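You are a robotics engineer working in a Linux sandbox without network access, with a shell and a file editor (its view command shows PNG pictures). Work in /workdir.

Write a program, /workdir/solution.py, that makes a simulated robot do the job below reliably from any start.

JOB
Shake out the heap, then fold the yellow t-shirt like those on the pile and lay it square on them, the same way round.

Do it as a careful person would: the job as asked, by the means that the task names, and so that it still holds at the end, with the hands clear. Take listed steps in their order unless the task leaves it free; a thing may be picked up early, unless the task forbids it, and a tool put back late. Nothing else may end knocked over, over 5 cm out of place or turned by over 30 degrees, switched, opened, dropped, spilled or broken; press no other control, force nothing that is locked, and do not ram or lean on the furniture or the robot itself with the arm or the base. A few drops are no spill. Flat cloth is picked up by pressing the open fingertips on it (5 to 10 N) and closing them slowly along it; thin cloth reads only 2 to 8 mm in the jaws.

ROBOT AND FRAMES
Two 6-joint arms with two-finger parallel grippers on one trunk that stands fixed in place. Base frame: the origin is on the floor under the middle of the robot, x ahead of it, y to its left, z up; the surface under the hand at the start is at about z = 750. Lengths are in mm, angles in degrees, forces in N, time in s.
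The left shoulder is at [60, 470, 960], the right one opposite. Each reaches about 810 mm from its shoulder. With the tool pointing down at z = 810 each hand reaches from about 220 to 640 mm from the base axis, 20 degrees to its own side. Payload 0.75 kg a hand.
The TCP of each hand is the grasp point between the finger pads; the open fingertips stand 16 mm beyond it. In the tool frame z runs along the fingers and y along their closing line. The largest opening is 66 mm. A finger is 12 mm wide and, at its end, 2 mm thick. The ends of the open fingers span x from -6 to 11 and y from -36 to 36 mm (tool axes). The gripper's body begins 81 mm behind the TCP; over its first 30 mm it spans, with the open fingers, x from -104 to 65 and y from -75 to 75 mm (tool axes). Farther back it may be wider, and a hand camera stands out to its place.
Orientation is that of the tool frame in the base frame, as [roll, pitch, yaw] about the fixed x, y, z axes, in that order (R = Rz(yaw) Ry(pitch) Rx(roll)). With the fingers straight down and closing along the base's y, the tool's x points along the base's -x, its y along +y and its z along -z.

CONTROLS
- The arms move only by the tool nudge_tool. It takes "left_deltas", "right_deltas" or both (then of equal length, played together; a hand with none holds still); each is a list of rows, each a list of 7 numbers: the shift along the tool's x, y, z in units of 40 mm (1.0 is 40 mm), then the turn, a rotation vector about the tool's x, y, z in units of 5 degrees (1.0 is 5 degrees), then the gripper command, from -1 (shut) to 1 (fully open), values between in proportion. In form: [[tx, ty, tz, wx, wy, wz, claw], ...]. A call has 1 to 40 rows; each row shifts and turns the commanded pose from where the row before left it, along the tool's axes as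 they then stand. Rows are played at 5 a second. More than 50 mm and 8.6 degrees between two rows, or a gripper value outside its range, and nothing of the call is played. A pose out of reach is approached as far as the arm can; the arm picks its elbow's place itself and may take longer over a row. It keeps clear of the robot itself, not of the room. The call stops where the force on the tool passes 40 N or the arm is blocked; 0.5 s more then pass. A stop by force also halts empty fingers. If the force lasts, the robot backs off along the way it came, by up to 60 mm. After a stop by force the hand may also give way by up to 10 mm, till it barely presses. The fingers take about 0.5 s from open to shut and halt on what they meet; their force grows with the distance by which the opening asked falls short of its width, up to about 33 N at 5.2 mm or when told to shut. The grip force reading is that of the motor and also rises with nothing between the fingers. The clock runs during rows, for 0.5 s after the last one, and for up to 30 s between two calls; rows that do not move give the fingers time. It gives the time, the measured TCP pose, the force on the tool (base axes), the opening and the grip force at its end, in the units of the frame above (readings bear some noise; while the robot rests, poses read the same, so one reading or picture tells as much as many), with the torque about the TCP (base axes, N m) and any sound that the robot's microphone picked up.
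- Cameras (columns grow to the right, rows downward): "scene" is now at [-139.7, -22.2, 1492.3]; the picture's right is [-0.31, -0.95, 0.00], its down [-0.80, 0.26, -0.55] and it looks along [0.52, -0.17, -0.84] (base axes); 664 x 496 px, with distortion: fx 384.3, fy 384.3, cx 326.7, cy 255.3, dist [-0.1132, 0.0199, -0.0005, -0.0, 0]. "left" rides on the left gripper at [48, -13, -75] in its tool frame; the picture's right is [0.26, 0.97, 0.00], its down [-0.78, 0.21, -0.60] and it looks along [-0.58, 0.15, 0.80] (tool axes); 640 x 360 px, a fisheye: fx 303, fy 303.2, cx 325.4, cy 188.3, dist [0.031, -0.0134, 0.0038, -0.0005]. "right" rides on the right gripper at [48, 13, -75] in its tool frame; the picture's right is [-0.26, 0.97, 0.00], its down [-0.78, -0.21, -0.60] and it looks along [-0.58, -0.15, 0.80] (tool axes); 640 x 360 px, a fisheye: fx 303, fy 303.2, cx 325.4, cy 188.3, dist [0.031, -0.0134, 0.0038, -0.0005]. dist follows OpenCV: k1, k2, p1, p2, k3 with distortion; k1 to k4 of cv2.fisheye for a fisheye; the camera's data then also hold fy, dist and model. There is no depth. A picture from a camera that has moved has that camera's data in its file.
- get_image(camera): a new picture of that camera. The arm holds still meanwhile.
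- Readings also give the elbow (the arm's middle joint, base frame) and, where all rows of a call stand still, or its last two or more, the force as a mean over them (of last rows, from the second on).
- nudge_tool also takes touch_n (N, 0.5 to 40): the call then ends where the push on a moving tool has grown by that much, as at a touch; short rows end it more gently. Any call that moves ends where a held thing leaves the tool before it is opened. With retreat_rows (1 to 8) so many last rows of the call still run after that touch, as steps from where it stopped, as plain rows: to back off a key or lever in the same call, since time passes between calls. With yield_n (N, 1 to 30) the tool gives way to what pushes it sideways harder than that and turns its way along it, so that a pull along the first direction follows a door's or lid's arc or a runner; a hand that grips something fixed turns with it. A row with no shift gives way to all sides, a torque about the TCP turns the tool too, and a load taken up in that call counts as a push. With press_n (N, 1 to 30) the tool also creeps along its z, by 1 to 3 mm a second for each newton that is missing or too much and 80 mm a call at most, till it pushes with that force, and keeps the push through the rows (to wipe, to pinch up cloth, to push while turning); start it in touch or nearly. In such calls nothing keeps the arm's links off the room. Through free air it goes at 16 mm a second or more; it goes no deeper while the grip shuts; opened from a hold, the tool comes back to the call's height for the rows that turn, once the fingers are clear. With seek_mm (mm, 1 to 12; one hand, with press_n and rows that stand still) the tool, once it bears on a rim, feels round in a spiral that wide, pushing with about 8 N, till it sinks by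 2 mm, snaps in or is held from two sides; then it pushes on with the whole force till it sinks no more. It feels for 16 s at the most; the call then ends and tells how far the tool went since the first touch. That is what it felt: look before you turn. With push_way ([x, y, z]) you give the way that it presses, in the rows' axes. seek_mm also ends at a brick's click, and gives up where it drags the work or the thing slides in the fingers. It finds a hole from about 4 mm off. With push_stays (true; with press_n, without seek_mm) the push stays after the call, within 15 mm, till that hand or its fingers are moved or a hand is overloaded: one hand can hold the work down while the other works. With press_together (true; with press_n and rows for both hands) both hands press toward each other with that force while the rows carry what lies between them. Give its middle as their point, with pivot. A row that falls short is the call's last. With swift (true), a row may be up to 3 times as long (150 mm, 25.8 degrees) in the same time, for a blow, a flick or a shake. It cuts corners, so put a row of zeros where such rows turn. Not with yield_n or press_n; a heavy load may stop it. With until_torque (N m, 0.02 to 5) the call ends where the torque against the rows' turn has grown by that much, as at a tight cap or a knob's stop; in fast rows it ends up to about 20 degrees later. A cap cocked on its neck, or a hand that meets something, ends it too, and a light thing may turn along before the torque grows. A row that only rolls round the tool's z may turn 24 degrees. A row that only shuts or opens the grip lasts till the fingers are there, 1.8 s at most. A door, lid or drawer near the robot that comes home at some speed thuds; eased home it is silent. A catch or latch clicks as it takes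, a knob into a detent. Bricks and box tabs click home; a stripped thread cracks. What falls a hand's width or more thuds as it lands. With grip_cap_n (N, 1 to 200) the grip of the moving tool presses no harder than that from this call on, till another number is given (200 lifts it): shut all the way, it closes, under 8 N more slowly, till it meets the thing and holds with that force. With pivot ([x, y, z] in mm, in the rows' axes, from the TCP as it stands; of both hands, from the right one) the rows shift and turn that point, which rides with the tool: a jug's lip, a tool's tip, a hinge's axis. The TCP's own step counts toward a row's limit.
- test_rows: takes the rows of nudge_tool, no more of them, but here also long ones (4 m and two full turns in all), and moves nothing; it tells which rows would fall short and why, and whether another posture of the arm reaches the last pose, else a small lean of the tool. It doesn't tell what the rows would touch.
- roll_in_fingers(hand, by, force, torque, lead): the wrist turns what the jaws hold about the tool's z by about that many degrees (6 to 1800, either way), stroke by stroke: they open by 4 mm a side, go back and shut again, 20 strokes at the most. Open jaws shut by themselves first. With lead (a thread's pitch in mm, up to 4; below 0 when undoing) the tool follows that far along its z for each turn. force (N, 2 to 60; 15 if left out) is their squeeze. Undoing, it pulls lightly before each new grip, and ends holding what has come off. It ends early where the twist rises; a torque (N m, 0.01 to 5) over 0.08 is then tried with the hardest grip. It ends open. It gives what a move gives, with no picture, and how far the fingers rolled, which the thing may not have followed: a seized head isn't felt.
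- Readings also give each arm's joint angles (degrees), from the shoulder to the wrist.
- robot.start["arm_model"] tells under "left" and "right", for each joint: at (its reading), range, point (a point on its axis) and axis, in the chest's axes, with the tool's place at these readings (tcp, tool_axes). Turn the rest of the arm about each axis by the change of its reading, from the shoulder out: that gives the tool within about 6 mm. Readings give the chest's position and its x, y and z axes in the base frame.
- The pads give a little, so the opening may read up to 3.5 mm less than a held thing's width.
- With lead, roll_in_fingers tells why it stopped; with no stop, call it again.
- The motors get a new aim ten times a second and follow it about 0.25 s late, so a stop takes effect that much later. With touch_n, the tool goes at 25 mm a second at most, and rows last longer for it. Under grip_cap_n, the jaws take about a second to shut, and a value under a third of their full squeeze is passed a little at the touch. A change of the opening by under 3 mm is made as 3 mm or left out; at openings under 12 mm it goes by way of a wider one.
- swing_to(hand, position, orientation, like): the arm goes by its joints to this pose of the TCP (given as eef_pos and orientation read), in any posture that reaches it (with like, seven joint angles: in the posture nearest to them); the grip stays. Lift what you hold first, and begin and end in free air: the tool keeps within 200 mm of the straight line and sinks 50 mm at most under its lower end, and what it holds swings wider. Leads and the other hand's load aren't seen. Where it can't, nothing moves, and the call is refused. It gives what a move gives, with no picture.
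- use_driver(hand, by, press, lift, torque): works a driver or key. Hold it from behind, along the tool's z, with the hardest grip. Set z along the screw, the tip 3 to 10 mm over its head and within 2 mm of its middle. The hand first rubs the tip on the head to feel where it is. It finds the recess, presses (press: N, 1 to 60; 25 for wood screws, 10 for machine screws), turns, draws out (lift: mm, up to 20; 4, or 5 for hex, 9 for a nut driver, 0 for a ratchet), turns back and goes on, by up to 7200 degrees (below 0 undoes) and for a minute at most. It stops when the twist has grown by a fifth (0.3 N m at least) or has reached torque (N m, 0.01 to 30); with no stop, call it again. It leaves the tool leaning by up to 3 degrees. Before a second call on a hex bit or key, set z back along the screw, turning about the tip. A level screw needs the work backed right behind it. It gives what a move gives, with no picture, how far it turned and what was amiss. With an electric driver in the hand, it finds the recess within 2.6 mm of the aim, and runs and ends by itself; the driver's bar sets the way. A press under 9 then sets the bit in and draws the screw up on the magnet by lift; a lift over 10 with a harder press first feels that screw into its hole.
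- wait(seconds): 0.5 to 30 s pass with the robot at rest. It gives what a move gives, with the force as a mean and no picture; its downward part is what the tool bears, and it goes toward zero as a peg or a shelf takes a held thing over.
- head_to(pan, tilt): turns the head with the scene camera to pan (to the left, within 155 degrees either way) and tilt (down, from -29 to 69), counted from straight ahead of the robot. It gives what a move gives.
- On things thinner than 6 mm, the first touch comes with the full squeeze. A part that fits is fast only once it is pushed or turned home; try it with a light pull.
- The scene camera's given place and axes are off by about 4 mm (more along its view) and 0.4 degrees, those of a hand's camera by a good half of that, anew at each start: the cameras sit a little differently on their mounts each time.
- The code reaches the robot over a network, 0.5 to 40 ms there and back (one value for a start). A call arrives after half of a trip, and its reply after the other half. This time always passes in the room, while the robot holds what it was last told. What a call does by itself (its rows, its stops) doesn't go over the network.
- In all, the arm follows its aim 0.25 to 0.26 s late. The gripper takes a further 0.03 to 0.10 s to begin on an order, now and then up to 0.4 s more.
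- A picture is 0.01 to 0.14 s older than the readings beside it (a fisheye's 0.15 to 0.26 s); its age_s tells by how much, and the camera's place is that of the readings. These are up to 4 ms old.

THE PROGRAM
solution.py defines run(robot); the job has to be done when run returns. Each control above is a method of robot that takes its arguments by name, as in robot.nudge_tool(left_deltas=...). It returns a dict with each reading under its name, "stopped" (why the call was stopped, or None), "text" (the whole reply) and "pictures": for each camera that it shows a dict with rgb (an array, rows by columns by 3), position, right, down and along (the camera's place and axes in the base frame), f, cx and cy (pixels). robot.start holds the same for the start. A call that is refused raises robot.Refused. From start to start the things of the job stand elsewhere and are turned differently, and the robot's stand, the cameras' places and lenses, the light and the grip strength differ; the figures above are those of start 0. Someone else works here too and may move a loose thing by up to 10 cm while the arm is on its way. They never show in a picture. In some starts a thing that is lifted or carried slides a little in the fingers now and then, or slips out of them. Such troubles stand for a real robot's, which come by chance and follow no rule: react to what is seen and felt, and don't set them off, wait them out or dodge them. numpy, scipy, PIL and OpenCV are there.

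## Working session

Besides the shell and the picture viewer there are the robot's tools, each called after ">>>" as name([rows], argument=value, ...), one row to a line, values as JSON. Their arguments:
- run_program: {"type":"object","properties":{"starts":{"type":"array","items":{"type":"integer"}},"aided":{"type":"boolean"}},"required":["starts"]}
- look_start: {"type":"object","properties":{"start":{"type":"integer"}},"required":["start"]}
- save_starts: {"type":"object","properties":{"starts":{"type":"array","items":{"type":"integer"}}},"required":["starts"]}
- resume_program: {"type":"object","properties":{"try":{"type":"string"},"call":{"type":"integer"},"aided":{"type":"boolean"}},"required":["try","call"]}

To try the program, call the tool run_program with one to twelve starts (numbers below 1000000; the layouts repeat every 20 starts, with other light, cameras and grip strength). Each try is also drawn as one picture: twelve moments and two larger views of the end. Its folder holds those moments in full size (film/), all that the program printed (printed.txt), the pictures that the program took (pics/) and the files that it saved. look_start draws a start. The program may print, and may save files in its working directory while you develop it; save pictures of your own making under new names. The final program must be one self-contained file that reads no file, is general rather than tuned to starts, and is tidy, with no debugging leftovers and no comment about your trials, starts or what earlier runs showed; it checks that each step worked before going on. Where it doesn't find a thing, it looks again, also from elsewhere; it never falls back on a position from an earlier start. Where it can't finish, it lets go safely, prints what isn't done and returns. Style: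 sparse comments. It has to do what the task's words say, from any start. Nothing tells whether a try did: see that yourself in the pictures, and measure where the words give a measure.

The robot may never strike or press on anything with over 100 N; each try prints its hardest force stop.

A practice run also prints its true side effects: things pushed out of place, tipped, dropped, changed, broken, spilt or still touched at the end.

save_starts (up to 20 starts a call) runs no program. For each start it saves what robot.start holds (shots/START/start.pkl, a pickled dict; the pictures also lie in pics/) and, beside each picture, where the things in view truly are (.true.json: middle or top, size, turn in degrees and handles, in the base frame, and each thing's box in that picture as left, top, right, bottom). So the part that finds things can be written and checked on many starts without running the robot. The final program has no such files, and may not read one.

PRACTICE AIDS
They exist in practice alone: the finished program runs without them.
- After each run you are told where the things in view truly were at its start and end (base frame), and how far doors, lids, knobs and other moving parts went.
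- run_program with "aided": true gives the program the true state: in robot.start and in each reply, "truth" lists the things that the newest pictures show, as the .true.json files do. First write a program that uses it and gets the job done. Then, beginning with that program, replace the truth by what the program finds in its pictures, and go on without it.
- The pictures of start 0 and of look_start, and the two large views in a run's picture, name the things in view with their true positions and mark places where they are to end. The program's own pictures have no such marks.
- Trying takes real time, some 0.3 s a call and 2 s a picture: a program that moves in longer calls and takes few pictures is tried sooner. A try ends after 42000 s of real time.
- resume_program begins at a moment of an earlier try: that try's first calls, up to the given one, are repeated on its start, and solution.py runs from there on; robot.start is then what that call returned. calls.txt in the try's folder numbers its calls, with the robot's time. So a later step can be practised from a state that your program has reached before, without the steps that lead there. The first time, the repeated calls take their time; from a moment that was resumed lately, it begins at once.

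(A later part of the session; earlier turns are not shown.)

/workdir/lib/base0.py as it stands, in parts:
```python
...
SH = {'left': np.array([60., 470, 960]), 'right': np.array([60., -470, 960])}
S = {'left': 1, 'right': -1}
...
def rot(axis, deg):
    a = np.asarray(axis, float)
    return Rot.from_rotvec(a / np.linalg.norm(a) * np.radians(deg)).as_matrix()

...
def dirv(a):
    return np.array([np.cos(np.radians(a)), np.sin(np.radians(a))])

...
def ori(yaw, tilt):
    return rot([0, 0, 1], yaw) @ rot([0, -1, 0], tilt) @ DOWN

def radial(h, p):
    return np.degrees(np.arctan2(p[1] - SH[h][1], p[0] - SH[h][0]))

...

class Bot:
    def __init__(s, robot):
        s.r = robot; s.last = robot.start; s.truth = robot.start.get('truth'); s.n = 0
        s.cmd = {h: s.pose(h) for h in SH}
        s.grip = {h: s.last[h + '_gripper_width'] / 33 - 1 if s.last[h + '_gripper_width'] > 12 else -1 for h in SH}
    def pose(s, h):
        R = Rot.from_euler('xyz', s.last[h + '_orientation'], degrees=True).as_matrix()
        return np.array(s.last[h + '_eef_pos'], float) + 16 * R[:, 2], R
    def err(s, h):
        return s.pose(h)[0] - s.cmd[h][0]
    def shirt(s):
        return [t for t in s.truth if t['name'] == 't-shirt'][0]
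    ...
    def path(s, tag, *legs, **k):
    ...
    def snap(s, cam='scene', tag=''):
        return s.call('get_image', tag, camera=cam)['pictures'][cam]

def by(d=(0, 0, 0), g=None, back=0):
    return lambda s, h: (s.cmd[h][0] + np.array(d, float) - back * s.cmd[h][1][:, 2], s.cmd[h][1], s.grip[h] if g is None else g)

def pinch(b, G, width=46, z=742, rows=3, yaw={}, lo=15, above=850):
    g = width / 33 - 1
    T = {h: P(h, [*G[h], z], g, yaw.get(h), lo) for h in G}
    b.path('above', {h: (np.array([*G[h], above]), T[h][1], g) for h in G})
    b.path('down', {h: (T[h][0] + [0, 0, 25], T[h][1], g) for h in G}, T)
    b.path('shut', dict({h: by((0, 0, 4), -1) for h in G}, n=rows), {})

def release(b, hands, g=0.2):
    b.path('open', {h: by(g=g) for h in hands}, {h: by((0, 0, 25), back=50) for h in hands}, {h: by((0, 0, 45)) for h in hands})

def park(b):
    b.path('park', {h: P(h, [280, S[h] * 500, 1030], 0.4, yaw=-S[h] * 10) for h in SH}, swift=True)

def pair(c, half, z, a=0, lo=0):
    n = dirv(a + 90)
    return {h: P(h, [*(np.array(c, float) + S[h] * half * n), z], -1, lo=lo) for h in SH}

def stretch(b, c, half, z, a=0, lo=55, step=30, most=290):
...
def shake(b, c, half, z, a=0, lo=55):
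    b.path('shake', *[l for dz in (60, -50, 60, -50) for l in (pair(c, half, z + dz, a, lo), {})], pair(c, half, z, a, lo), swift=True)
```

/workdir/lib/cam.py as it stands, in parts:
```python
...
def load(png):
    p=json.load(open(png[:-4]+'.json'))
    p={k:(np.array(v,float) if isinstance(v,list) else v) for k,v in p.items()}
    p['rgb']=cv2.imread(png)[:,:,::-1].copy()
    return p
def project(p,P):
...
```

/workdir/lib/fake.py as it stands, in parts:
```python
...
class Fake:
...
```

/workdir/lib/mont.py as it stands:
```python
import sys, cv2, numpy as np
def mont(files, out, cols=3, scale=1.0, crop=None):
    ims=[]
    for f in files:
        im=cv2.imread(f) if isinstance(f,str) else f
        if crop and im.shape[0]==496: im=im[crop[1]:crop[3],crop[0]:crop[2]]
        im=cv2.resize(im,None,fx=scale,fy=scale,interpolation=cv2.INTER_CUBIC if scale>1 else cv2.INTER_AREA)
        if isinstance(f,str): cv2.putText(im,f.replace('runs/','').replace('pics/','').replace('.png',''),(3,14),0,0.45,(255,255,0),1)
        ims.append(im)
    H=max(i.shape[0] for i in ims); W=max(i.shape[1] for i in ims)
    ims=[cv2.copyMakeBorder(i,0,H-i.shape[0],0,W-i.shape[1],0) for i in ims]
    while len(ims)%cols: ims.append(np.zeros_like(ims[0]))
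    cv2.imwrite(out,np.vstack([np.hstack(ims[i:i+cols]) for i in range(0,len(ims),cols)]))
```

View /workdir/tmp/o.png

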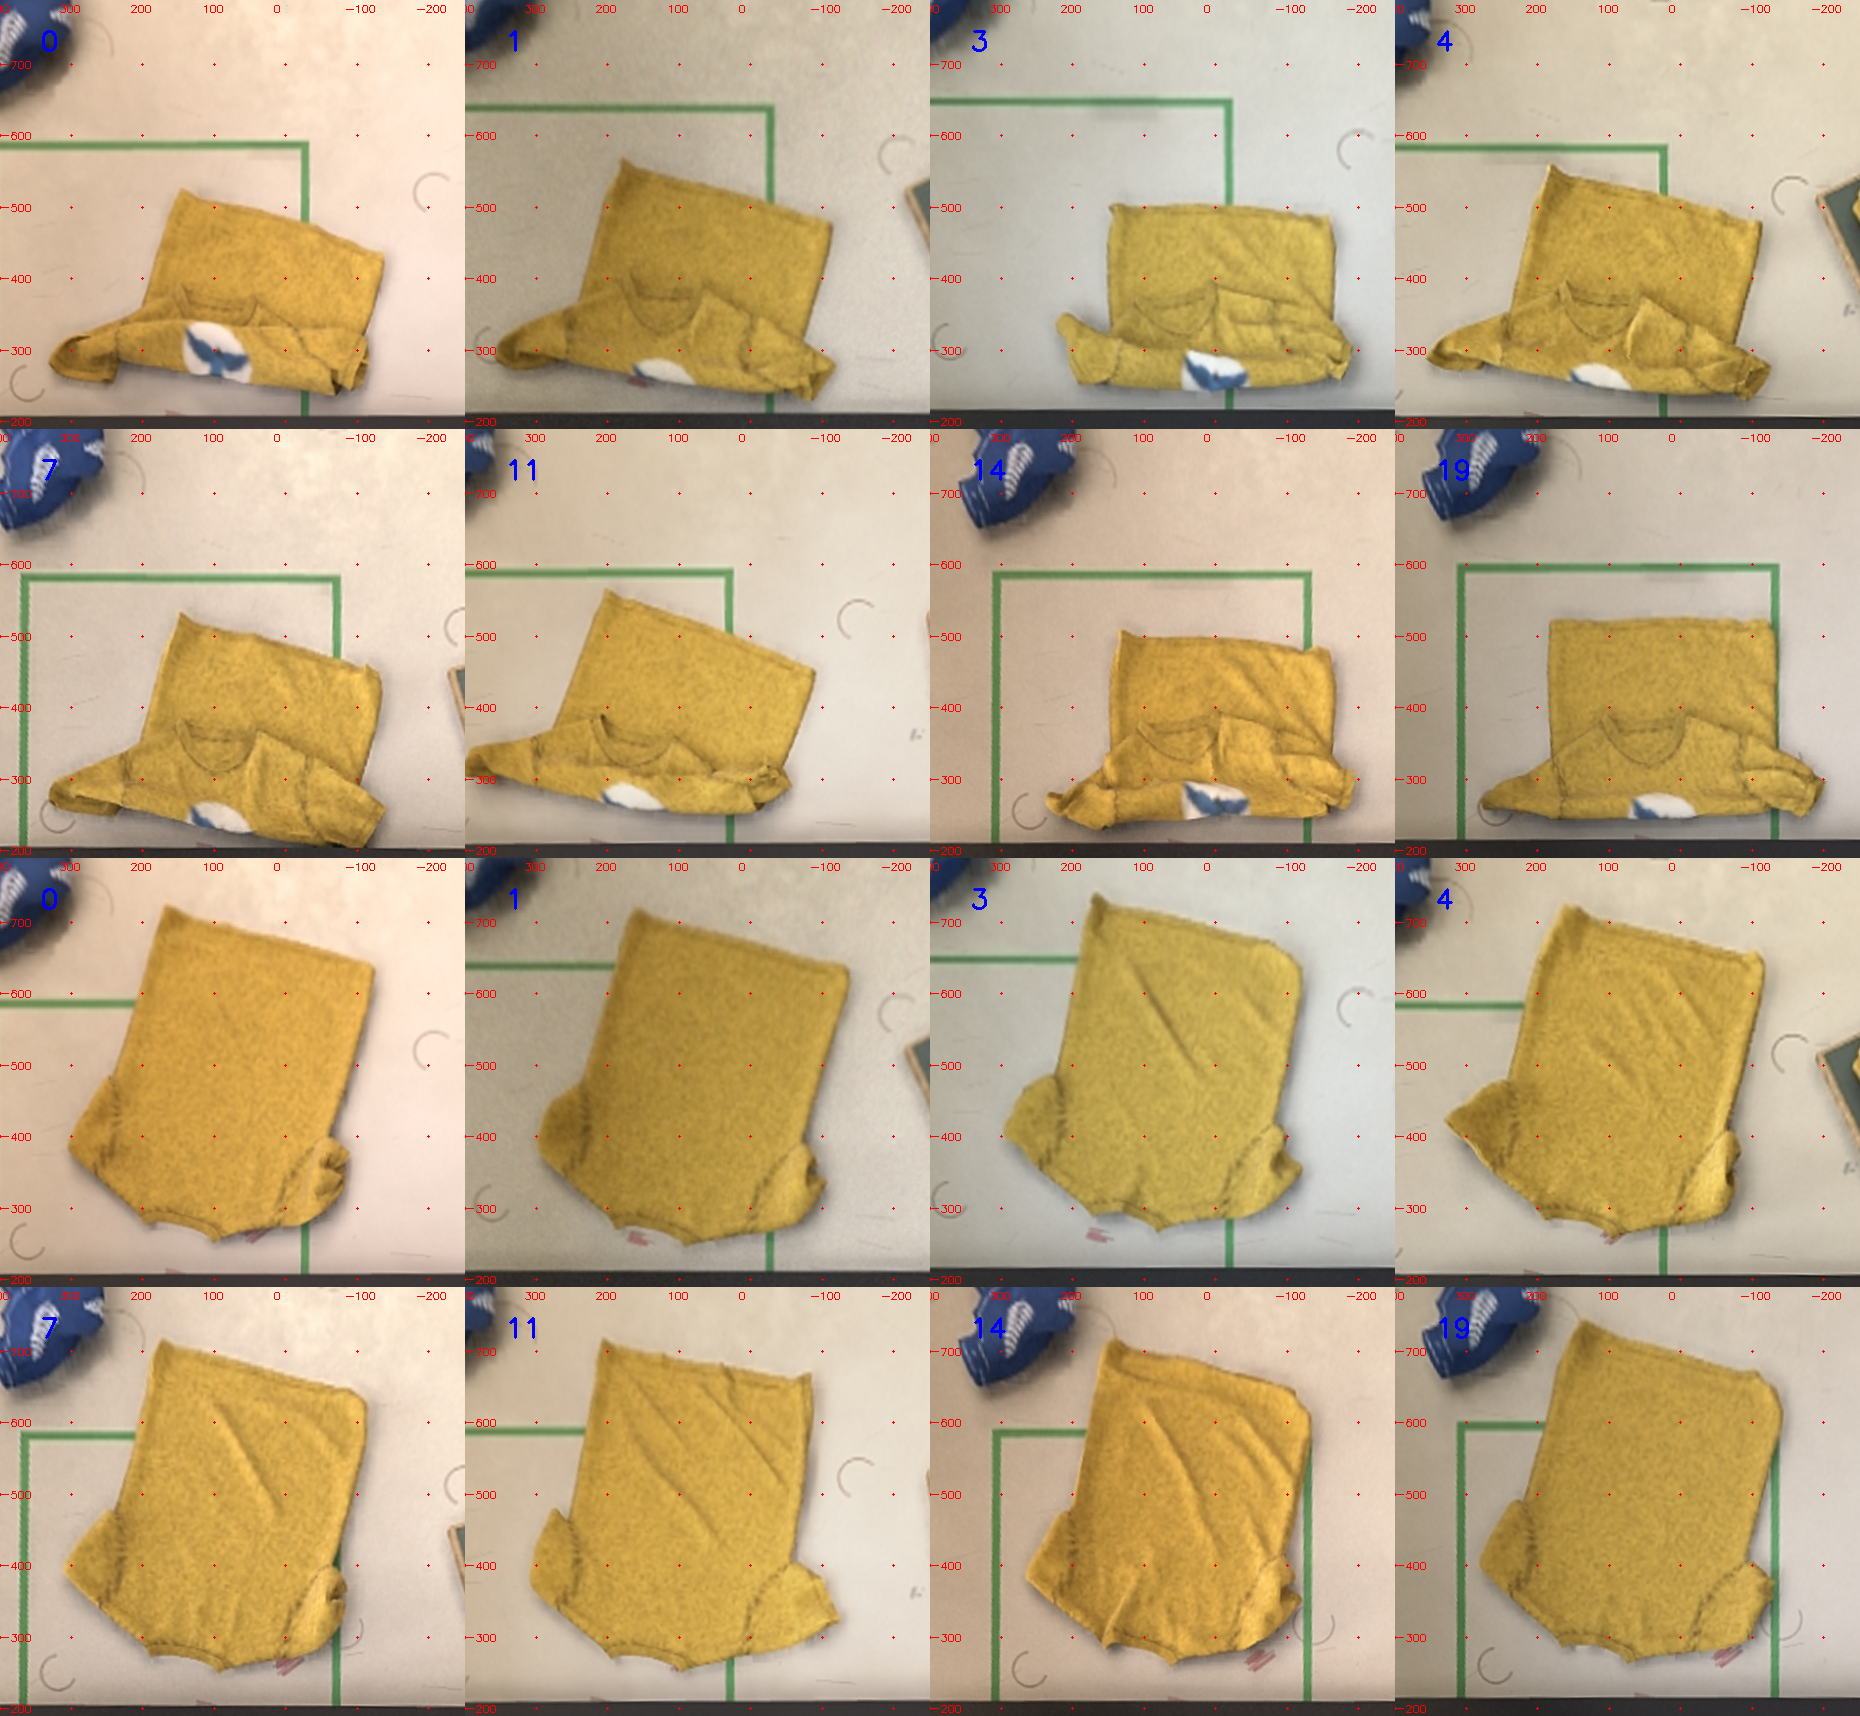

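```bash
cd /workdir; python3 - <<'E'
import sys,glob; sys.path.insert(0,'lib')
from cam import *
for s in range(0,20,2):
    p=load(f'shots/{s}/pics/000_scene.png')
    t=json.load(open(f'shots/{s}/pics/000_scene.true.json'))['things']
    def col(P,r=2):
        u,v=project(p,P).astype(int); return p['rgb'][v-r:v+r+1,u-r:u+r+1].reshape(-1,3).mean(0)
    c=np.array(t[1]['centre']); a=np.radians(t[1]['yaw']+90); e=np.array([np.cos(a),np.sin(a),0]); n=np.array([-e[1],e[0],0])
    tab=col([330,250,750],5)
    out=[]
    for name,P,r in [('pile',c+e*30+n*60+[0,0,11],2),('heap',np.array(t[0]['centre'])+[-20,-20,50],3),('heaplow',np.array(t[0]['own_corners'][3])+[-15,-5,0],1),('disc',c-e*10+[0,0,11],1),('board',c+n*106+[0,0,-31],0),('rim',c-e*127+[0,0,-33],0)]:
        k=col(P,r)/tab; out.append(f'{name} {k[0]:.2f} g/r {k[1]/k[0]:.2f} b/r {k[2]/k[0]:.2f}')
    print(s,tab.round(),' | '.join(out))
E
```

```text
0 [224. 197. 174.] pile 1.06 g/r 0.87 b/r 0.46 | heap 1.00 g/r 0.87 b/r 0.47 | heaplow 0.55 g/r 0.82 b/r 0.42 | disc 1.11 g/r 0.90 b/r 0.51 | board 0.52 g/r 1.15 b/r 1.19 | rim 0.49 g/r 0.97 b/r 0.93
2 [171. 149. 129.] pile 1.02 g/r 0.87 b/r 0.41 | heap 0.92 g/r 0.86 b/r 0.43 | heaplow 0.66 g/r 0.90 b/r 0.69 | disc 1.16 g/r 0.94 b/r 0.72 | board 0.49 g/r 1.06 b/r 1.01 | rim 0.78 g/r 0.91 b/r 0.81
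4 [231. 222. 203.] pile 0.91 g/r 0.84 b/r 0.40 | heap 0.83 g/r 0.84 b/r 0.42 | heaplow 0.78 g/r 0.94 b/r 0.79 | disc 0.97 g/r 0.85 b/r 0.41 | board 0.39 g/r 1.11 b/r 1.06 | rim 0.28 g/r 1.12 b/r 1.10
6 [252. 236. 214.] pile 0.96 g/r 0.85 b/r 0.42 | heap 0.85 g/r 0.84 b/r 0.43 | heaplow 0.47 g/r 0.73 b/r 0.22 | disc 1.00 g/r 0.88 b/r 0.45 | board 0.37 g/r 1.08 b/r 1.03 | rim 0.46 g/r 0.99 b/r 0.90
8 [207. 188. 172.] pile 1.09 g/r 0.88 b/r 0.46 | heap 0.97 g/r 0.87 b/r 0.46 | heaplow 0.79 g/r 0.84 b/r 0.44 | disc 1.20 g/r 0.96 b/r 0.71 | board 0.53 g/r 1.12 b/r 1.12 | rim 0.79 g/r 0.96 b/r 0.86
10 [222. 215. 209.] pile 0.87 g/r 0.85 b/r 0.43 | heap 0.88 g/r 0.87 b/r 0.47 | heaplow 0.74 g/r 0.87 b/r 0.52 | disc 0.26 g/r 1.03 b/r 1.11 | board 0.31 g/r 1.07 b/r 1.08 | rim 0.83 g/r 0.99 b/r 0.95
12 [215. 201. 185.] pile 1.04 g/r 0.87 b/r 0.45 | heap 0.87 g/r 0.86 b/r 0.44 | heaplow 0.72 g/r 0.92 b/r 0.74 | disc 1.13 g/r 0.95 b/r 0.72 | board 0.48 g/r 1.16 b/r 1.22 | rim 0.72 g/r 0.93 b/r 0.85
14 [199. 175. 152.] pile 1.04 g/r 0.88 b/r 0.45 | heap 0.95 g/r 0.88 b/r 0.48 | heaplow 0.78 g/r 0.95 b/r 0.79 | disc 1.14 g/r 0.90 b/r 0.48 | board 0.52 g/r 1.15 b/r 1.20 | rim 0.43 g/r 1.00 b/r 0.96
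16 [178. 179. 173.] pile 0.91 g/r 0.84 b/r 0.40 | heap 0.90 g/r 0.86 b/r 0.43 | heaplow 0.84 g/r 0.81 b/r 0.83 | disc 0.95 g/r 0.86 b/r 0.44 | board 0.57 g/r 0.99 b/r 0.89 | rim 0.37 g/r 1.01 b/r 0.92
18 [178. 163. 146.] pile 1.02 g/r 0.85 b/r 0.41 | heap 0.88 g/r 0.86 b/r 0.42 | heaplow 0.59 g/r 0.78 b/r 0.30 | disc 1.08 g/r 0.89 b/r 0.51 | board 0.46 g/r 1.13 b/r 1.08 | rim 0.75 g/r 0.91 b/r 0.76
```

```bash
cd /workdir; cat > lib/vis0.py <<'E'
import cv2
from scipy import ndimage as ndi

RES = 2.0
XS = np.arange(1000, 150, -RES); YS = np.arange(800, -800, -RES)

def project(p, Q):
    d = np.asarray(Q, float) - p['position']
    x, y, z = d @ p['right'], d @ p['down'], d @ p['along']
    k = np.asarray(p['dist'], float)
    if p.get('model') == 'fisheye':
        r = np.hypot(x, y) + 1e-9; t = np.arctan2(r, z)
        s = t * (1 + k[0] * t**2 + k[1] * t**4 + k[2] * t**6 + k[3] * t**8) / r
        u, v = x * s, y * s
    else:
        z = np.maximum(z, 1e-3); x, y = x / z, y / z; r2 = x * x + y * y
        s = 1 + k[0] * r2 + k[1] * r2**2 + k[4] * r2**3
        u = x * s + 2 * k[2] * x * y + k[3] * (r2 + 2 * x * x); v = y * s + k[2] * (r2 + 2 * y * y) + 2 * k[3] * x * y
    return np.stack([p['f'] * u + p['cx'], p.get('fy', p['f']) * v + p['cy']], -1)

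def top_view(p, z):
    X, Y = np.meshgrid(XS, YS, indexing='ij')
    uv = project(p, np.stack([X, Y, np.full_like(X, z)], -1)).astype(np.float32)
    return cv2.remap(np.ascontiguousarray(p['rgb']), uv[..., 0], uv[..., 1], cv2.INTER_LINEAR)

def to_xy(cr):
    cr = np.asarray(cr, float)
    return np.stack([XS[0] - RES * cr[..., 1], YS[0] - RES * cr[..., 0]], -1)

def to_px(xy):
    xy = np.asarray(xy, float)
    return np.stack([(YS[0] - xy[..., 1]) / RES, (XS[0] - xy[..., 0]) / RES], -1)

def balanced(im):
    (c0, r0), (c1, r1) = to_px([[750, 350], [250, -350]]).astype(int)
    q = im[r0:r1:3, c0:c1:3].reshape(-1, 3).astype(np.float32)
    q = q[q[:, 2] >= np.percentile(q[:, 2], 60)]
    return im.astype(np.float32) / np.median(q, 0)

def yellow(k):
    r, g, b = k[..., 0] + 1e-3, k[..., 1], k[..., 2]
    m = (b < 0.68 * r) & (g > 0.70 * r) & (r > 0.2)
    return cv2.morphologyEx(m.astype(np.uint8), cv2.MORPH_OPEN, np.ones((3, 3), np.uint8))

def rect(c, a, hu, hv):
    e, n = dirv(a), dirv(a + 90)
    return np.array([np.asarray(c[:2]) + su * hu * e + sv * hv * n for su, sv in ((1, 1), (-1, 1), (-1, -1), (1, -1))])

def shirt_mask(p, pile, z=755):
    k = balanced(top_view(p, z)); m = yellow(k)
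    if pile is not None:
        c, a = pile; cam = p['position']
        q = [cam[:2] + (rect(c, a, hu, hv) - cam[:2]) * (cam[2] - z) / (cam[2] - h) for h, hu, hv in ((750, 134, 124), (810, 124, 104))]
        cv2.fillConvexPoly(m, cv2.convexHull(to_px(np.vstack(q)).astype(np.int32)), 0)
    n, lab, st, cen = cv2.connectedComponentsWithStats(m)
    ok = [i for i in range(1, n) if abs(to_xy(cen[i])[1]) < 500 and to_xy(cen[i])[0] < 850]
    i = max(ok, key=lambda i: st[i, 4])
    return ndi.binary_fill_holes(lab == i).astype(np.uint8), k

def outline(m):
    c = max(cv2.findContours(m, cv2.RETR_EXTERNAL, cv2.CHAIN_APPROX_NONE)[0], key=len)[:, 0]
    return to_xy(ndi.gaussian_filter1d(c.astype(float), 1.5, axis=0, mode='wrap'))

def find_hem(C, depth=120):
    best = None
    for a in range(0, 360, 3):
        e, n = dirv(a), dirv(a + 90)
        u, v = C @ e, C @ n
        top = np.percentile(u, 93)
        band = (u > top - depth) & (u < top - 25)
        if band.sum() < 20: continue
        mid = (v[band].max() + v[band].min()) / 2
        l, r = np.median(v[band & (v > mid)]), np.median(v[band & (v < mid)])
        if not 250 < l - r < 360: continue
        on = (u > top - 30) & (v < l - 20) & (v > r + 20)
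        if on.sum() < 20: continue
        h = np.median(u[on])
        def cover(t, d, lo, hi):
            s = np.zeros(12); i = ((t - lo) / (hi - lo) * 12); w = (i >= 0) & (i < 12)
            np.maximum.at(s, i[w].astype(int), np.exp(-(d[w] / 9) ** 2))
            return s.mean()
        sc = (cover(v, u - h, r + 15, l - 15) ** 2 * cover(u, v - l, h - depth, h - 15) * cover(u, v - r, h - depth, h - 15)) ** .25
        if best is None or sc > best['score']: best = dict(score=sc, a=a, h=h, l=l, r=r)
    if best:
        e, n = dirv(best['a']), dirv(best['a'] + 90)
        for s, key in ((1, 'L'), (-1, 'R')):
            best[key] = C[np.argmax(C @ (e + s * n) - 1e3 * (C @ e < best['h'] - 60))]
    return best

def body_frame(C, a, depth=(30, 220)):
    """Origin at the middle of the hem, axis a from the collar to the hem, from the two side edges."""
    for _ in range(3):
        e, n = dirv(a), dirv(a + 90)
        u, v = C @ e, C @ n
        h = np.percentile(u, 95)
        band = (u < h - depth[0]) & (u > h - depth[1])
        mid = (v[band].max() + v[band].min()) / 2
        fits = [np.polyfit(u[band & (s * (v - mid) > 0)] - h, v[band & (s * (v - mid) > 0)], 1) for s in (1, -1)]
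        o = h * e + (fits[0][1] + fits[1][1]) / 2 * n
        a += np.degrees(np.arctan((fits[0][0] + fits[1][0]) / 2))
    return o, a, fits[0][1] - fits[1][1] - 120 * (fits[0][0] - fits[1][0])
E
cat > lib/t1.py <<'E'
import sys,glob; sys.path.insert(0,'lib')
exec(open('lib/base0.py').read()); exec(open('lib/vis0.py').read())
import cam
from mont import mont
ims=[]
for s in [0,1,3,4,7,11,14,19]:
    f=sorted(glob.glob(f'runs/005_start{s}/pics/*scene.png'))
    t=json.load(open(f'shots/{s}/pics/000_scene.true.json'))['things'][1]
    pile=(t['centre'][:2],t['yaw']+90)
    L=open(f'runs/005_start{s}/printed.txt').read().split('\n')
    for i,tag in ((1,'heap'),(3,'afterA'),(6,'afterB')):
        t0=time.time()
        m,k=shirt_mask(cam.load(f[i]),pile); C=outline(m); H=find_hem(C)
        T=[L[j+1] for j,l in enumerate(L) if 'get_image '+tag in l][0]
        T=np.array(eval(T[6:T.index(']]')+2]))
        if H: print(s,tag,'%.2f'%(time.time()-t0),'score %.2f a %d w %.0f'%(H['score'],H['a'],H['l']-H['r']),(H['L']-T[0,:2]).round(),(H['R']-T[1,:2]).round(),'area',m.sum()*4,end=' ')
        else: print(s,tag,None,end='')
        if tag=='afterB':
            o,a,w=body_frame(C,H['a']); print(o.round(),round(a,1),round(w),'len',round(((o-C)@dirv(a)).max()),end='')
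        print()
E
python3 lib/t1.py
```

```text
0 heap None
0 afterA 0.07 score 0.95 a 342 w 309 [2. 5.] [ 1. -6.] area 74324 
0 afterB 0.06 score 0.99 a 345 w 313 [4. 1.] [-3. -6.] area 135760 [681.  20.] 344.1 313 len 434
1 heap None
1 afterA 0.05 score 0.98 a 345 w 319 [ 9. -4.] [-2.  3.] area 94852 
1 afterB 0.05 score 0.99 a 345 w 321 [-1. -5.] [1. 3.] area 139920 [676.  12.] 343.7 320 len 435
3 heap None
3 afterA 0.05 score 0.95 a 357 w 314 [13.  3.] [11.  3.] area 79992 
3 afterB 0.05 score 0.92 a 345 w 314 [22.  4.] [ -3. -10.] area 136236 [702.  25.] 350.3 312 len 435
4 heap None
4 afterA 0.05 score 0.97 a 345 w 317 [ 4. -5.] [-6.  2.] area 93028 
4 afterB 0.05 score 0.94 a 345 w 315 [-2.  1.] [-5. -3.] area 135808 [684.  27.] 345.4 315 len 427
7 heap None
7 afterA 0.05 score 0.96 a 345 w 312 [1. 1.] [-3.  1.] area 90976 
7 afterB 0.05 score 0.95 a 345 w 314 [-8. -0.] [-9. -3.] area 134212 [677.  28.] 347.1 313 len 427
11 heap None
11 afterA 0.05 score 0.99 a 339 w 320 [1. 5.] [-1.  9.] area 88868 
11 afterB 0.05 score 0.97 a 351 w 309 [2. 6.] [ 5. -1.] area 139456 [685.  58.] 351.0 311 len 431
14 heap None
14 afterA 0.05 score 0.94 a 357 w 313 [ 7. -9.] [  5. -11.] area 79988 
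14 afterB 0.05 score 0.90 a 345 w 309 [13.  2.] [-18. -31.] area 127196 [685.  10.] 350.9 305 len 423
19 heap None
19 afterA 0.05 score 0.98 a 0 w 318 [ 7. -7.] [12. -9.] area 93908 
19 afterB 0.05 score 0.94 a 342 w 321 [33. -6.] [  6. -18.] area 140576 [699.   1.] 346.1 318 len 437
```

```bash
cd /workdir; python3 - <<'E'
s=open('lib/base0.py').read()
s=s.replace("class Bot:","""LOG = open('log.txt', 'w')
def print(*a):
    LOG.write(' '.join(str(x) for x in a) + '\\n'); LOG.flush()

def lean(b, t):
    return rot([*dirv(b - 90), 0], t)

def P2(h, p, g, yaw, lo=0, lim=590):
    b = radial(h, p)
    for t in np.arange(lo, 80, 1.):
        R = lean(b, t) @ ori(yaw, 0)
        if np.linalg.norm(np.asarray(p) - 216 * R[:, 2] - SH[h]) < lim: break
    return np.array(p, float), R, g

class Bot:""")
open('lib/base0.py','w').write(s)
E
cat > lib/exp1.py <<'E'

def look(b, pile, tag, z=755):
    p = b.snap(tag=tag)
    m, k = shirt_mask(p, pile, z)
    return outline(m)

def sleeve_fold(b, h, o, a, G, fold):
    e, n = dirv(a), dirv(a + 90) * S[h]
    v = (G - o) @ n; L = v - fold
    at = lambda dv, z: P2(h, [*(G - dv * n), z], -1, a)
    b.path('sleeve', {h: at(0.25 * L, 755 + 0.55 * L), 'step': 35}, {h: at(L, 755 + 0.85 * L), 'step': 35}, {h: at(1.6 * L, 760 + 0.5 * L), 'step': 35}, {h: at(2 * L - 10, 772), 'step': 30})
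    b.path('open', {h: by(g=0)}, {h: by((0, 0, 40), back=40)}, {h: P2(h, [*(G + 60 * n), 920], 0, a)})

def hem_fold(b, o, a, G, fold):
    e, n = dirv(a), dirv(a + 90)
    def at(f, z):
        out = {}
        for h in SH:
            L = S[h] * (G[h] - o) @ n - fold
            out[h] = P(h, [*(G[h] - S[h] * n * (f * L - 4 * f)), z], -1, lo=35)
        return dict(out, step=25)
    b.path('hemfold', at(.3, 790), at(1, 808), at(1.7, 795), at(2, 772))
    release(b, SH, 0)

def run(robot):
    b = Bot(robot)
    t = b.shirt()
    var = {338: 0, 488: 1, 410: 2, 422: 3, 362: 4, 330: 5, 444: 6, 450: 7, 445: 8, 374: 9, 505: 10, 423: 11}[int(t['centre'][0])]
    held, pull, T = var % 3 == 0, var % 3 == 1, var // 3
    print('VAR held', held, 'pull', pull, 'T', T)
    tp = max((t for t in b.truth if t['name'] == 'folded t-shirt'), key=lambda t: t['centre'][2])
    pile = (np.array(tp['centre'][:2]), tp['yaw'] + 90)
    b.call('head_to', pan=0, tilt=50)
    c = np.array(t['centre']); oc = np.array(t['own_corners'])
    G = {h: q[:2] for h, q in (('right', oc[2]), ('left', oc[3]))}
    pinch(b, G, width=36, above=880)
    half = np.linalg.norm(G['left'] - G['right']) / 2 + 40
    c = (480, 80)
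    b.path('lift', {h: by((0, 0, 90)) for h in SH}, pair(c, half, 1200, 0, 55))
    half = stretch(b, c, half, 1200)
    b.path('lay', pair((620, 80), half, 1100, 0, 55), pair((290, 80), half, 790, 0, 0))
    release(b, SH); park(b)
    H = find_hem(look(b, pile, 'afterA'))
    e, n = dirv(H['a']), dirv(H['a'] + 90)
    G = {'left': H['L'] - 8 * (e + n), 'right': H['R'] - 8 * (e - n)}
    pinch(b, G, width=46)
    half = np.linalg.norm(G['left'] - G['right']) / 2 - 10
    a = -15; end = np.array([655., 25]); c = end - 270 * dirv(a)
    b.path('lift', {h: by((0, 0, 90)) for h in SH}, pair(c, half, 1230, a, 45))
    half = stretch(b, c, half, 1230, a, 45, step=12) - 4
    shake(b, c, half, 1240, a, 45)
    b.path('layB', pair(end - 440 * dirv(a), half, 1200, a, 30), {}, pair(end - 380 * dirv(a), half, 1120, a, 30), pair(end - 60 * dirv(a), half, 830, a, 30), pair(end, half, 770, a, 30))
    if held:
        hem_fold(b, end, a, {h: b.cmd[h][0][:2] for h in SH}, 88)
    else:
        release(b, SH)
    park(b)
    C = look(b, pile, 'afterB')
    if held: o = end + 15 * dirv(a)
    else: o, a, w = body_frame(C, a)
    e, n = dirv(a), dirv(a + 90)
    u, v = (C - o) @ e, (C - o) @ n
    top = u.min(); zone = (u > top + 50) & (u < top + 170)
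    G = {h: C[np.argmax(S[h] * v - 1e3 * ~zone)] - S[h] * 12 * n for h in SH}
    print('frame', o, a, 'top', top, 'sleeves', [((G[h] - o) @ e, (G[h] - o) @ n) for h in SH])
    pinch(b, G, width=46, yaw={h: a for h in SH}, lo=0)
    if pull:
        b.path('up', {h: by((0, 0, 25)) for h in SH})
        for i in range(4):
            b.path('pull', {h: by((*(S[h] * 14 * n), 0)) for h in SH})
            pl = (b.err('right') - b.err('left'))[:2] @ n
            if pl > 12: break
        G = {h: b.pose(h)[0][:2] for h in SH}
        b.snap(tag='pulled')
    for h in ('right', 'left'): sleeve_fold(b, h, o, a, G[h], 90)
    if not held:
        park(b)
        C = look(b, pile, 'sleeves')
        G = {h: C[np.argmax(C @ (e + S[h] * n))] - 8 * (e + S[h] * n) for h in SH}
        pinch(b, G, width=46)
        hem_fold(b, o, a, G, 90)
    park(b)
    C = look(b, pile, 'strip', 758)
    u, v = (C - o) @ e, (C - o) @ n
    G = {h: C[np.argmax(-u + S[h] * v * 0.8 - 1e3 * (u > u.min() + 70))] + 12 * e - S[h] * 18 * n for h in SH}
    total = u.max() - u.min(); ug = np.mean([(G[h] - o) @ e for h in SH]) - u.min()
    print('strip total', total, 'ug', ug, G)
    pinch(b, G, width=46, yaw={h: a - S[h] * 90 for h in SH}, lo=30)
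    L = total / 2 + 10 - ug
    def at(du, z):
        return dict({h: P(h, [*(G[h] + du * e), z], -1, a - S[h] * 90, 30) for h in SH}, step=40)
    b.path('raise', at(0, 800), at(0, 755 + L))
    b.snap(tag='apex')
    hem = np.mean(np.array(b.shirt()['own_corners'])[:2, :2], 0)
    du = (hem - (G['left'] + G['right']) / 2) @ e + 20 - ug
    print('du', du, 'L', L)
    b.path('over', at(du * .45, 755 + L * .85), at(du * .85, 765 + L * .35), at(du + 5, 785))
    release(b, SH, 0); park(b)
    C = look(b, pile, 'packet', 765)
    (cx, cy), (w0, w1), an = cv2.minAreaRect(C.astype(np.float32))
    a2 = a + (an - a + 45) % 90 - 45
    e, n = dirv(a2), dirv(a2 + 90)
    u, v = C @ e, C @ n
    u0, u1, v0, v1 = u.min(), u.max(), np.percentile(v, 10), np.percentile(v, 90)
    c = (u0 + u1) / 2 * e + (v0 + v1) / 2 * n
    print('packet', c, a2, u1 - u0, v1 - v0)
    pc, pa = pile; pe, pn = dirv(pa), dirv(pa + 90)
    h = 'right'; hw = (v1 - v0) / 2; hl = (u1 - u0) / 2
    go = lambda tag, *legs, **k: b.path(tag, *[{h: (np.array(p, float), R, g), **k} for p, R, g in legs])
    if T < 2:
        roll = (15, 45)[T]
        R = lambda y, r=roll: lean(y + 90, r) @ ori(y, 0)
        wd = 62; g = wd / 33 - 1
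        low = c - (hw + 12) * n
        mid = np.array([*(low + wd / 2 * np.cos(np.radians(roll)) * n), 743 + wd / 2 * np.sin(np.radians(roll))])
        go('above', (mid + [0, 0, 100], R(a2), g))
        go('down', (mid + [0, 0, 25], R(a2), g), (mid, R(a2), g))
        if T == 1:
            mid = mid + [*(30 * n), 0]
            go('slide', (mid, R(a2), g), step=10)
            mid = mid + [0, 0, -12]
        b.snap('right')
        go('shut', (mid + [0, 0, -3], R(a2), -1), n=3)
        off = (mid[:2] - c) @ n
        dst = pc + off * pn; pre = dst + 230 * pn
        go('lift', ([*mid[:2], 800], R(a2, 45), -1), ([*(mid[:2] - 40 * n), 850], R(a2, 60), -1), step=25)
        b.snap(tag='carry')
        if (pre - mid[:2]) @ pn < -40: go('drag', ([*pre, 860], R(pa, 60), -1), step=35)
        go('drag', ([*(dst + 60 * pn), 860], R(pa, 55), -1), ([*dst, 822], R(pa, 45), -1), step=35)
    else:
        s = 1 if T == 2 else -1
        q = c + s * (hl - 22) * e
        yaw = a2 + 90
        pinch(b, {h: q}, width=64, yaw={h: yaw}, lo=0)
        b.path('lift', {h: P(h, [*(q - s * 60 * e), 880], -1, yaw), 'step': 35}, {h: P2(h, [*(q - s * 160 * e), 1050], -1, yaw), 'step': 35})
        b.snap(tag='carry')
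        dst = pc + s * (hl - 22) * pe
        b.path('carry', {h: P2(h, [*(dst - s * 215 * pe), 1050], -1, pa + 90), 'step': 35}, {}, {h: P2(h, [*(dst - s * 200 * pe), 990], -1, pa + 90), 'step': 35})
        b.snap(tag='carry2')
        b.path('lay', {h: P2(h, [*(dst - s * 50 * pe), 860], -1, pa + 90), 'step': 30}, {h: P2(h, [*dst, 822], -1, pa + 90), 'step': 30})
    b.snap(tag='placed')
    b.path('open', {h: by(g=0.3)}, {h: by((0, 0, 10), back=50), 'step': 25}, {h: by((0, 0, 80))})
    b.path('park', {h: P(h, [260, -620, 1080], 0.4, yaw=-10)})
    b.snap(tag='end'); b.snap('right')
E
cat lib/base0.py lib/vis0.py lib/exp1.py > solution.py
cat > lib/dry.py <<'E'
import sys,glob,os; sys.path[:0]=['/workdir/lib','/workdir']
os.chdir('/workdir/tmp')
import fake, solution, cam, numpy as np, builtins
solution.stretch=lambda b,c,half,*a,**k: 200 if half>160 or k=={} else 145
for s in map(int,sys.argv[1:]):
    f=fake.Fake(s); fs=sorted(glob.glob('/workdir/runs/005_start0/pics/*scene.png'))
    R=solution.rect
    def look(b,pile,tag,z=0):
        if tag in('afterA','afterB','sleeves'): return solution.outline(solution.shirt_mask(cam.load(fs[3 if tag=='afterA' else 6]),None if 0 else ((400,-419),-9))[0])
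        q=R((463,76),-15,215,95) if tag=='strip' else R((420,90),-15,112,95)
        b.truth[0]['own_corners'][:2]=[[540,90,750],[520,20,750]]
        return np.vstack([np.linspace(q[i],q[(i+1)%4],100) for i in range(4)])
    solution.look=look
    oc=solution.Bot.call
    def call(s_,name,tag='',**k):
        import io,contextlib
        o=io.StringIO()
        with contextlib.redirect_stdout(o): r=oc(s_,name,tag,**k)
        if o.getvalue(): print(s,tag,o.getvalue().replace('\n',';')[:200])
        return r
    solution.Bot.call=call
    solution.run(f); print(s,'time',round(f.t)); solution.Bot.call=oc
E
python3 lib/dry.py 0 1 3 4 7 11 14 19 9 16 13 18
```

```text
0 hemfold    WARN hands 4 35;   WARN hands 5 29;   WARN hands 6 20;
0 open    WARN hands 0 20;   WARN hands 1 35;
0 time 76
1 hemfold    WARN hands 5 38;   WARN hands 6 31;   WARN hands 7 26;
1 open    WARN hands 0 26;   WARN hands 1 35;
1 time 90
3 hemfold    WARN hands 5 38;   WARN hands 6 31;   WARN hands 7 26;
3 open    WARN hands 0 26;   WARN hands 1 35;
3 time 84
4 hemfold    WARN hands 4 35;   WARN hands 5 29;   WARN hands 6 20;
4 open    WARN hands 0 20;   WARN hands 1 35;
4 time 76
7 hemfold    WARN hands 5 38;   WARN hands 6 31;   WARN hands 7 26;
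7 open    WARN hands 0 26;   WARN hands 1 35;
7 time 91
11 hemfold    WARN hands 5 38;   WARN hands 6 31;   WARN hands 7 26;
11 open    WARN hands 0 26;   WARN hands 1 35;
11 time 84
14 hemfold    WARN hands 4 35;   WARN hands 5 29;   WARN hands 6 20;
14 open    WARN hands 0 20;   WARN hands 1 35;
14 time 81
19 hemfold    WARN hands 5 38;   WARN hands 6 31;   WARN hands 7 26;
19 open    WARN hands 0 26;   WARN hands 1 35;
19 time 96
9 hemfold    WARN hands 5 38;   WARN hands 6 31;   WARN hands 7 26;
9 open    WARN hands 0 26;   WARN hands 1 35;
9 time 88
16 hemfold    WARN hands 4 35;   WARN hands 5 29;   WARN hands 6 20;
16 open    WARN hands 0 20;   WARN hands 1 35;
16 time 80
13 hemfold    WARN hands 5 38;   WARN hands 6 31;   WARN hands 7 26;
13 open    WARN hands 0 26;   WARN hands 1 35;
13 time 95
18 hemfold    WARN hands 5 38;   WARN hands 6 31;   WARN hands 7 26;
18 open    WARN hands 0 26;   WARN hands 1 35;
18 time 88
```

```bash
cd /workdir; python3 - <<'E'
s=open('lib/exp1.py').read()
i=s.index('def hem_fold'); j=s.index('def run')
s=s[:i]+'''def hem_fold(b, o, a, G, fold):
    e, n = dirv(a), dirv(a + 90)
    for h in ('right', 'left'):
        L = S[h] * (G[h] - o) @ n - fold
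        at = lambda f, z: {h: P(h, [*(G[h] - S[h] * n * (f * L - 4 * f)), z], -1, lo=25), 'step': 25}
        b.path('hemfold', at(.3, 790), at(1, 808), at(1.7, 795), at(2, 772))
        b.path('open', {h: by(g=0)}, {h: by((0, 0, 30), back=40)}, {h: by((*(S[h] * n * 60), 50), back=40)})

'''+s[j:]
open('lib/exp1.py','w').write(s)
E
cat lib/base0.py lib/vis0.py lib/exp1.py > solution.py; python3 lib/dry.py 0 1 3 4 7 11 14 19 9 16 13 18
```

```text
0 time 80
1 time 94
3 time 88
4 time 80
7 time 95
11 time 88
14 time 85
19 time 100
9 time 92
16 time 84
13 time 99
18 time 92
```

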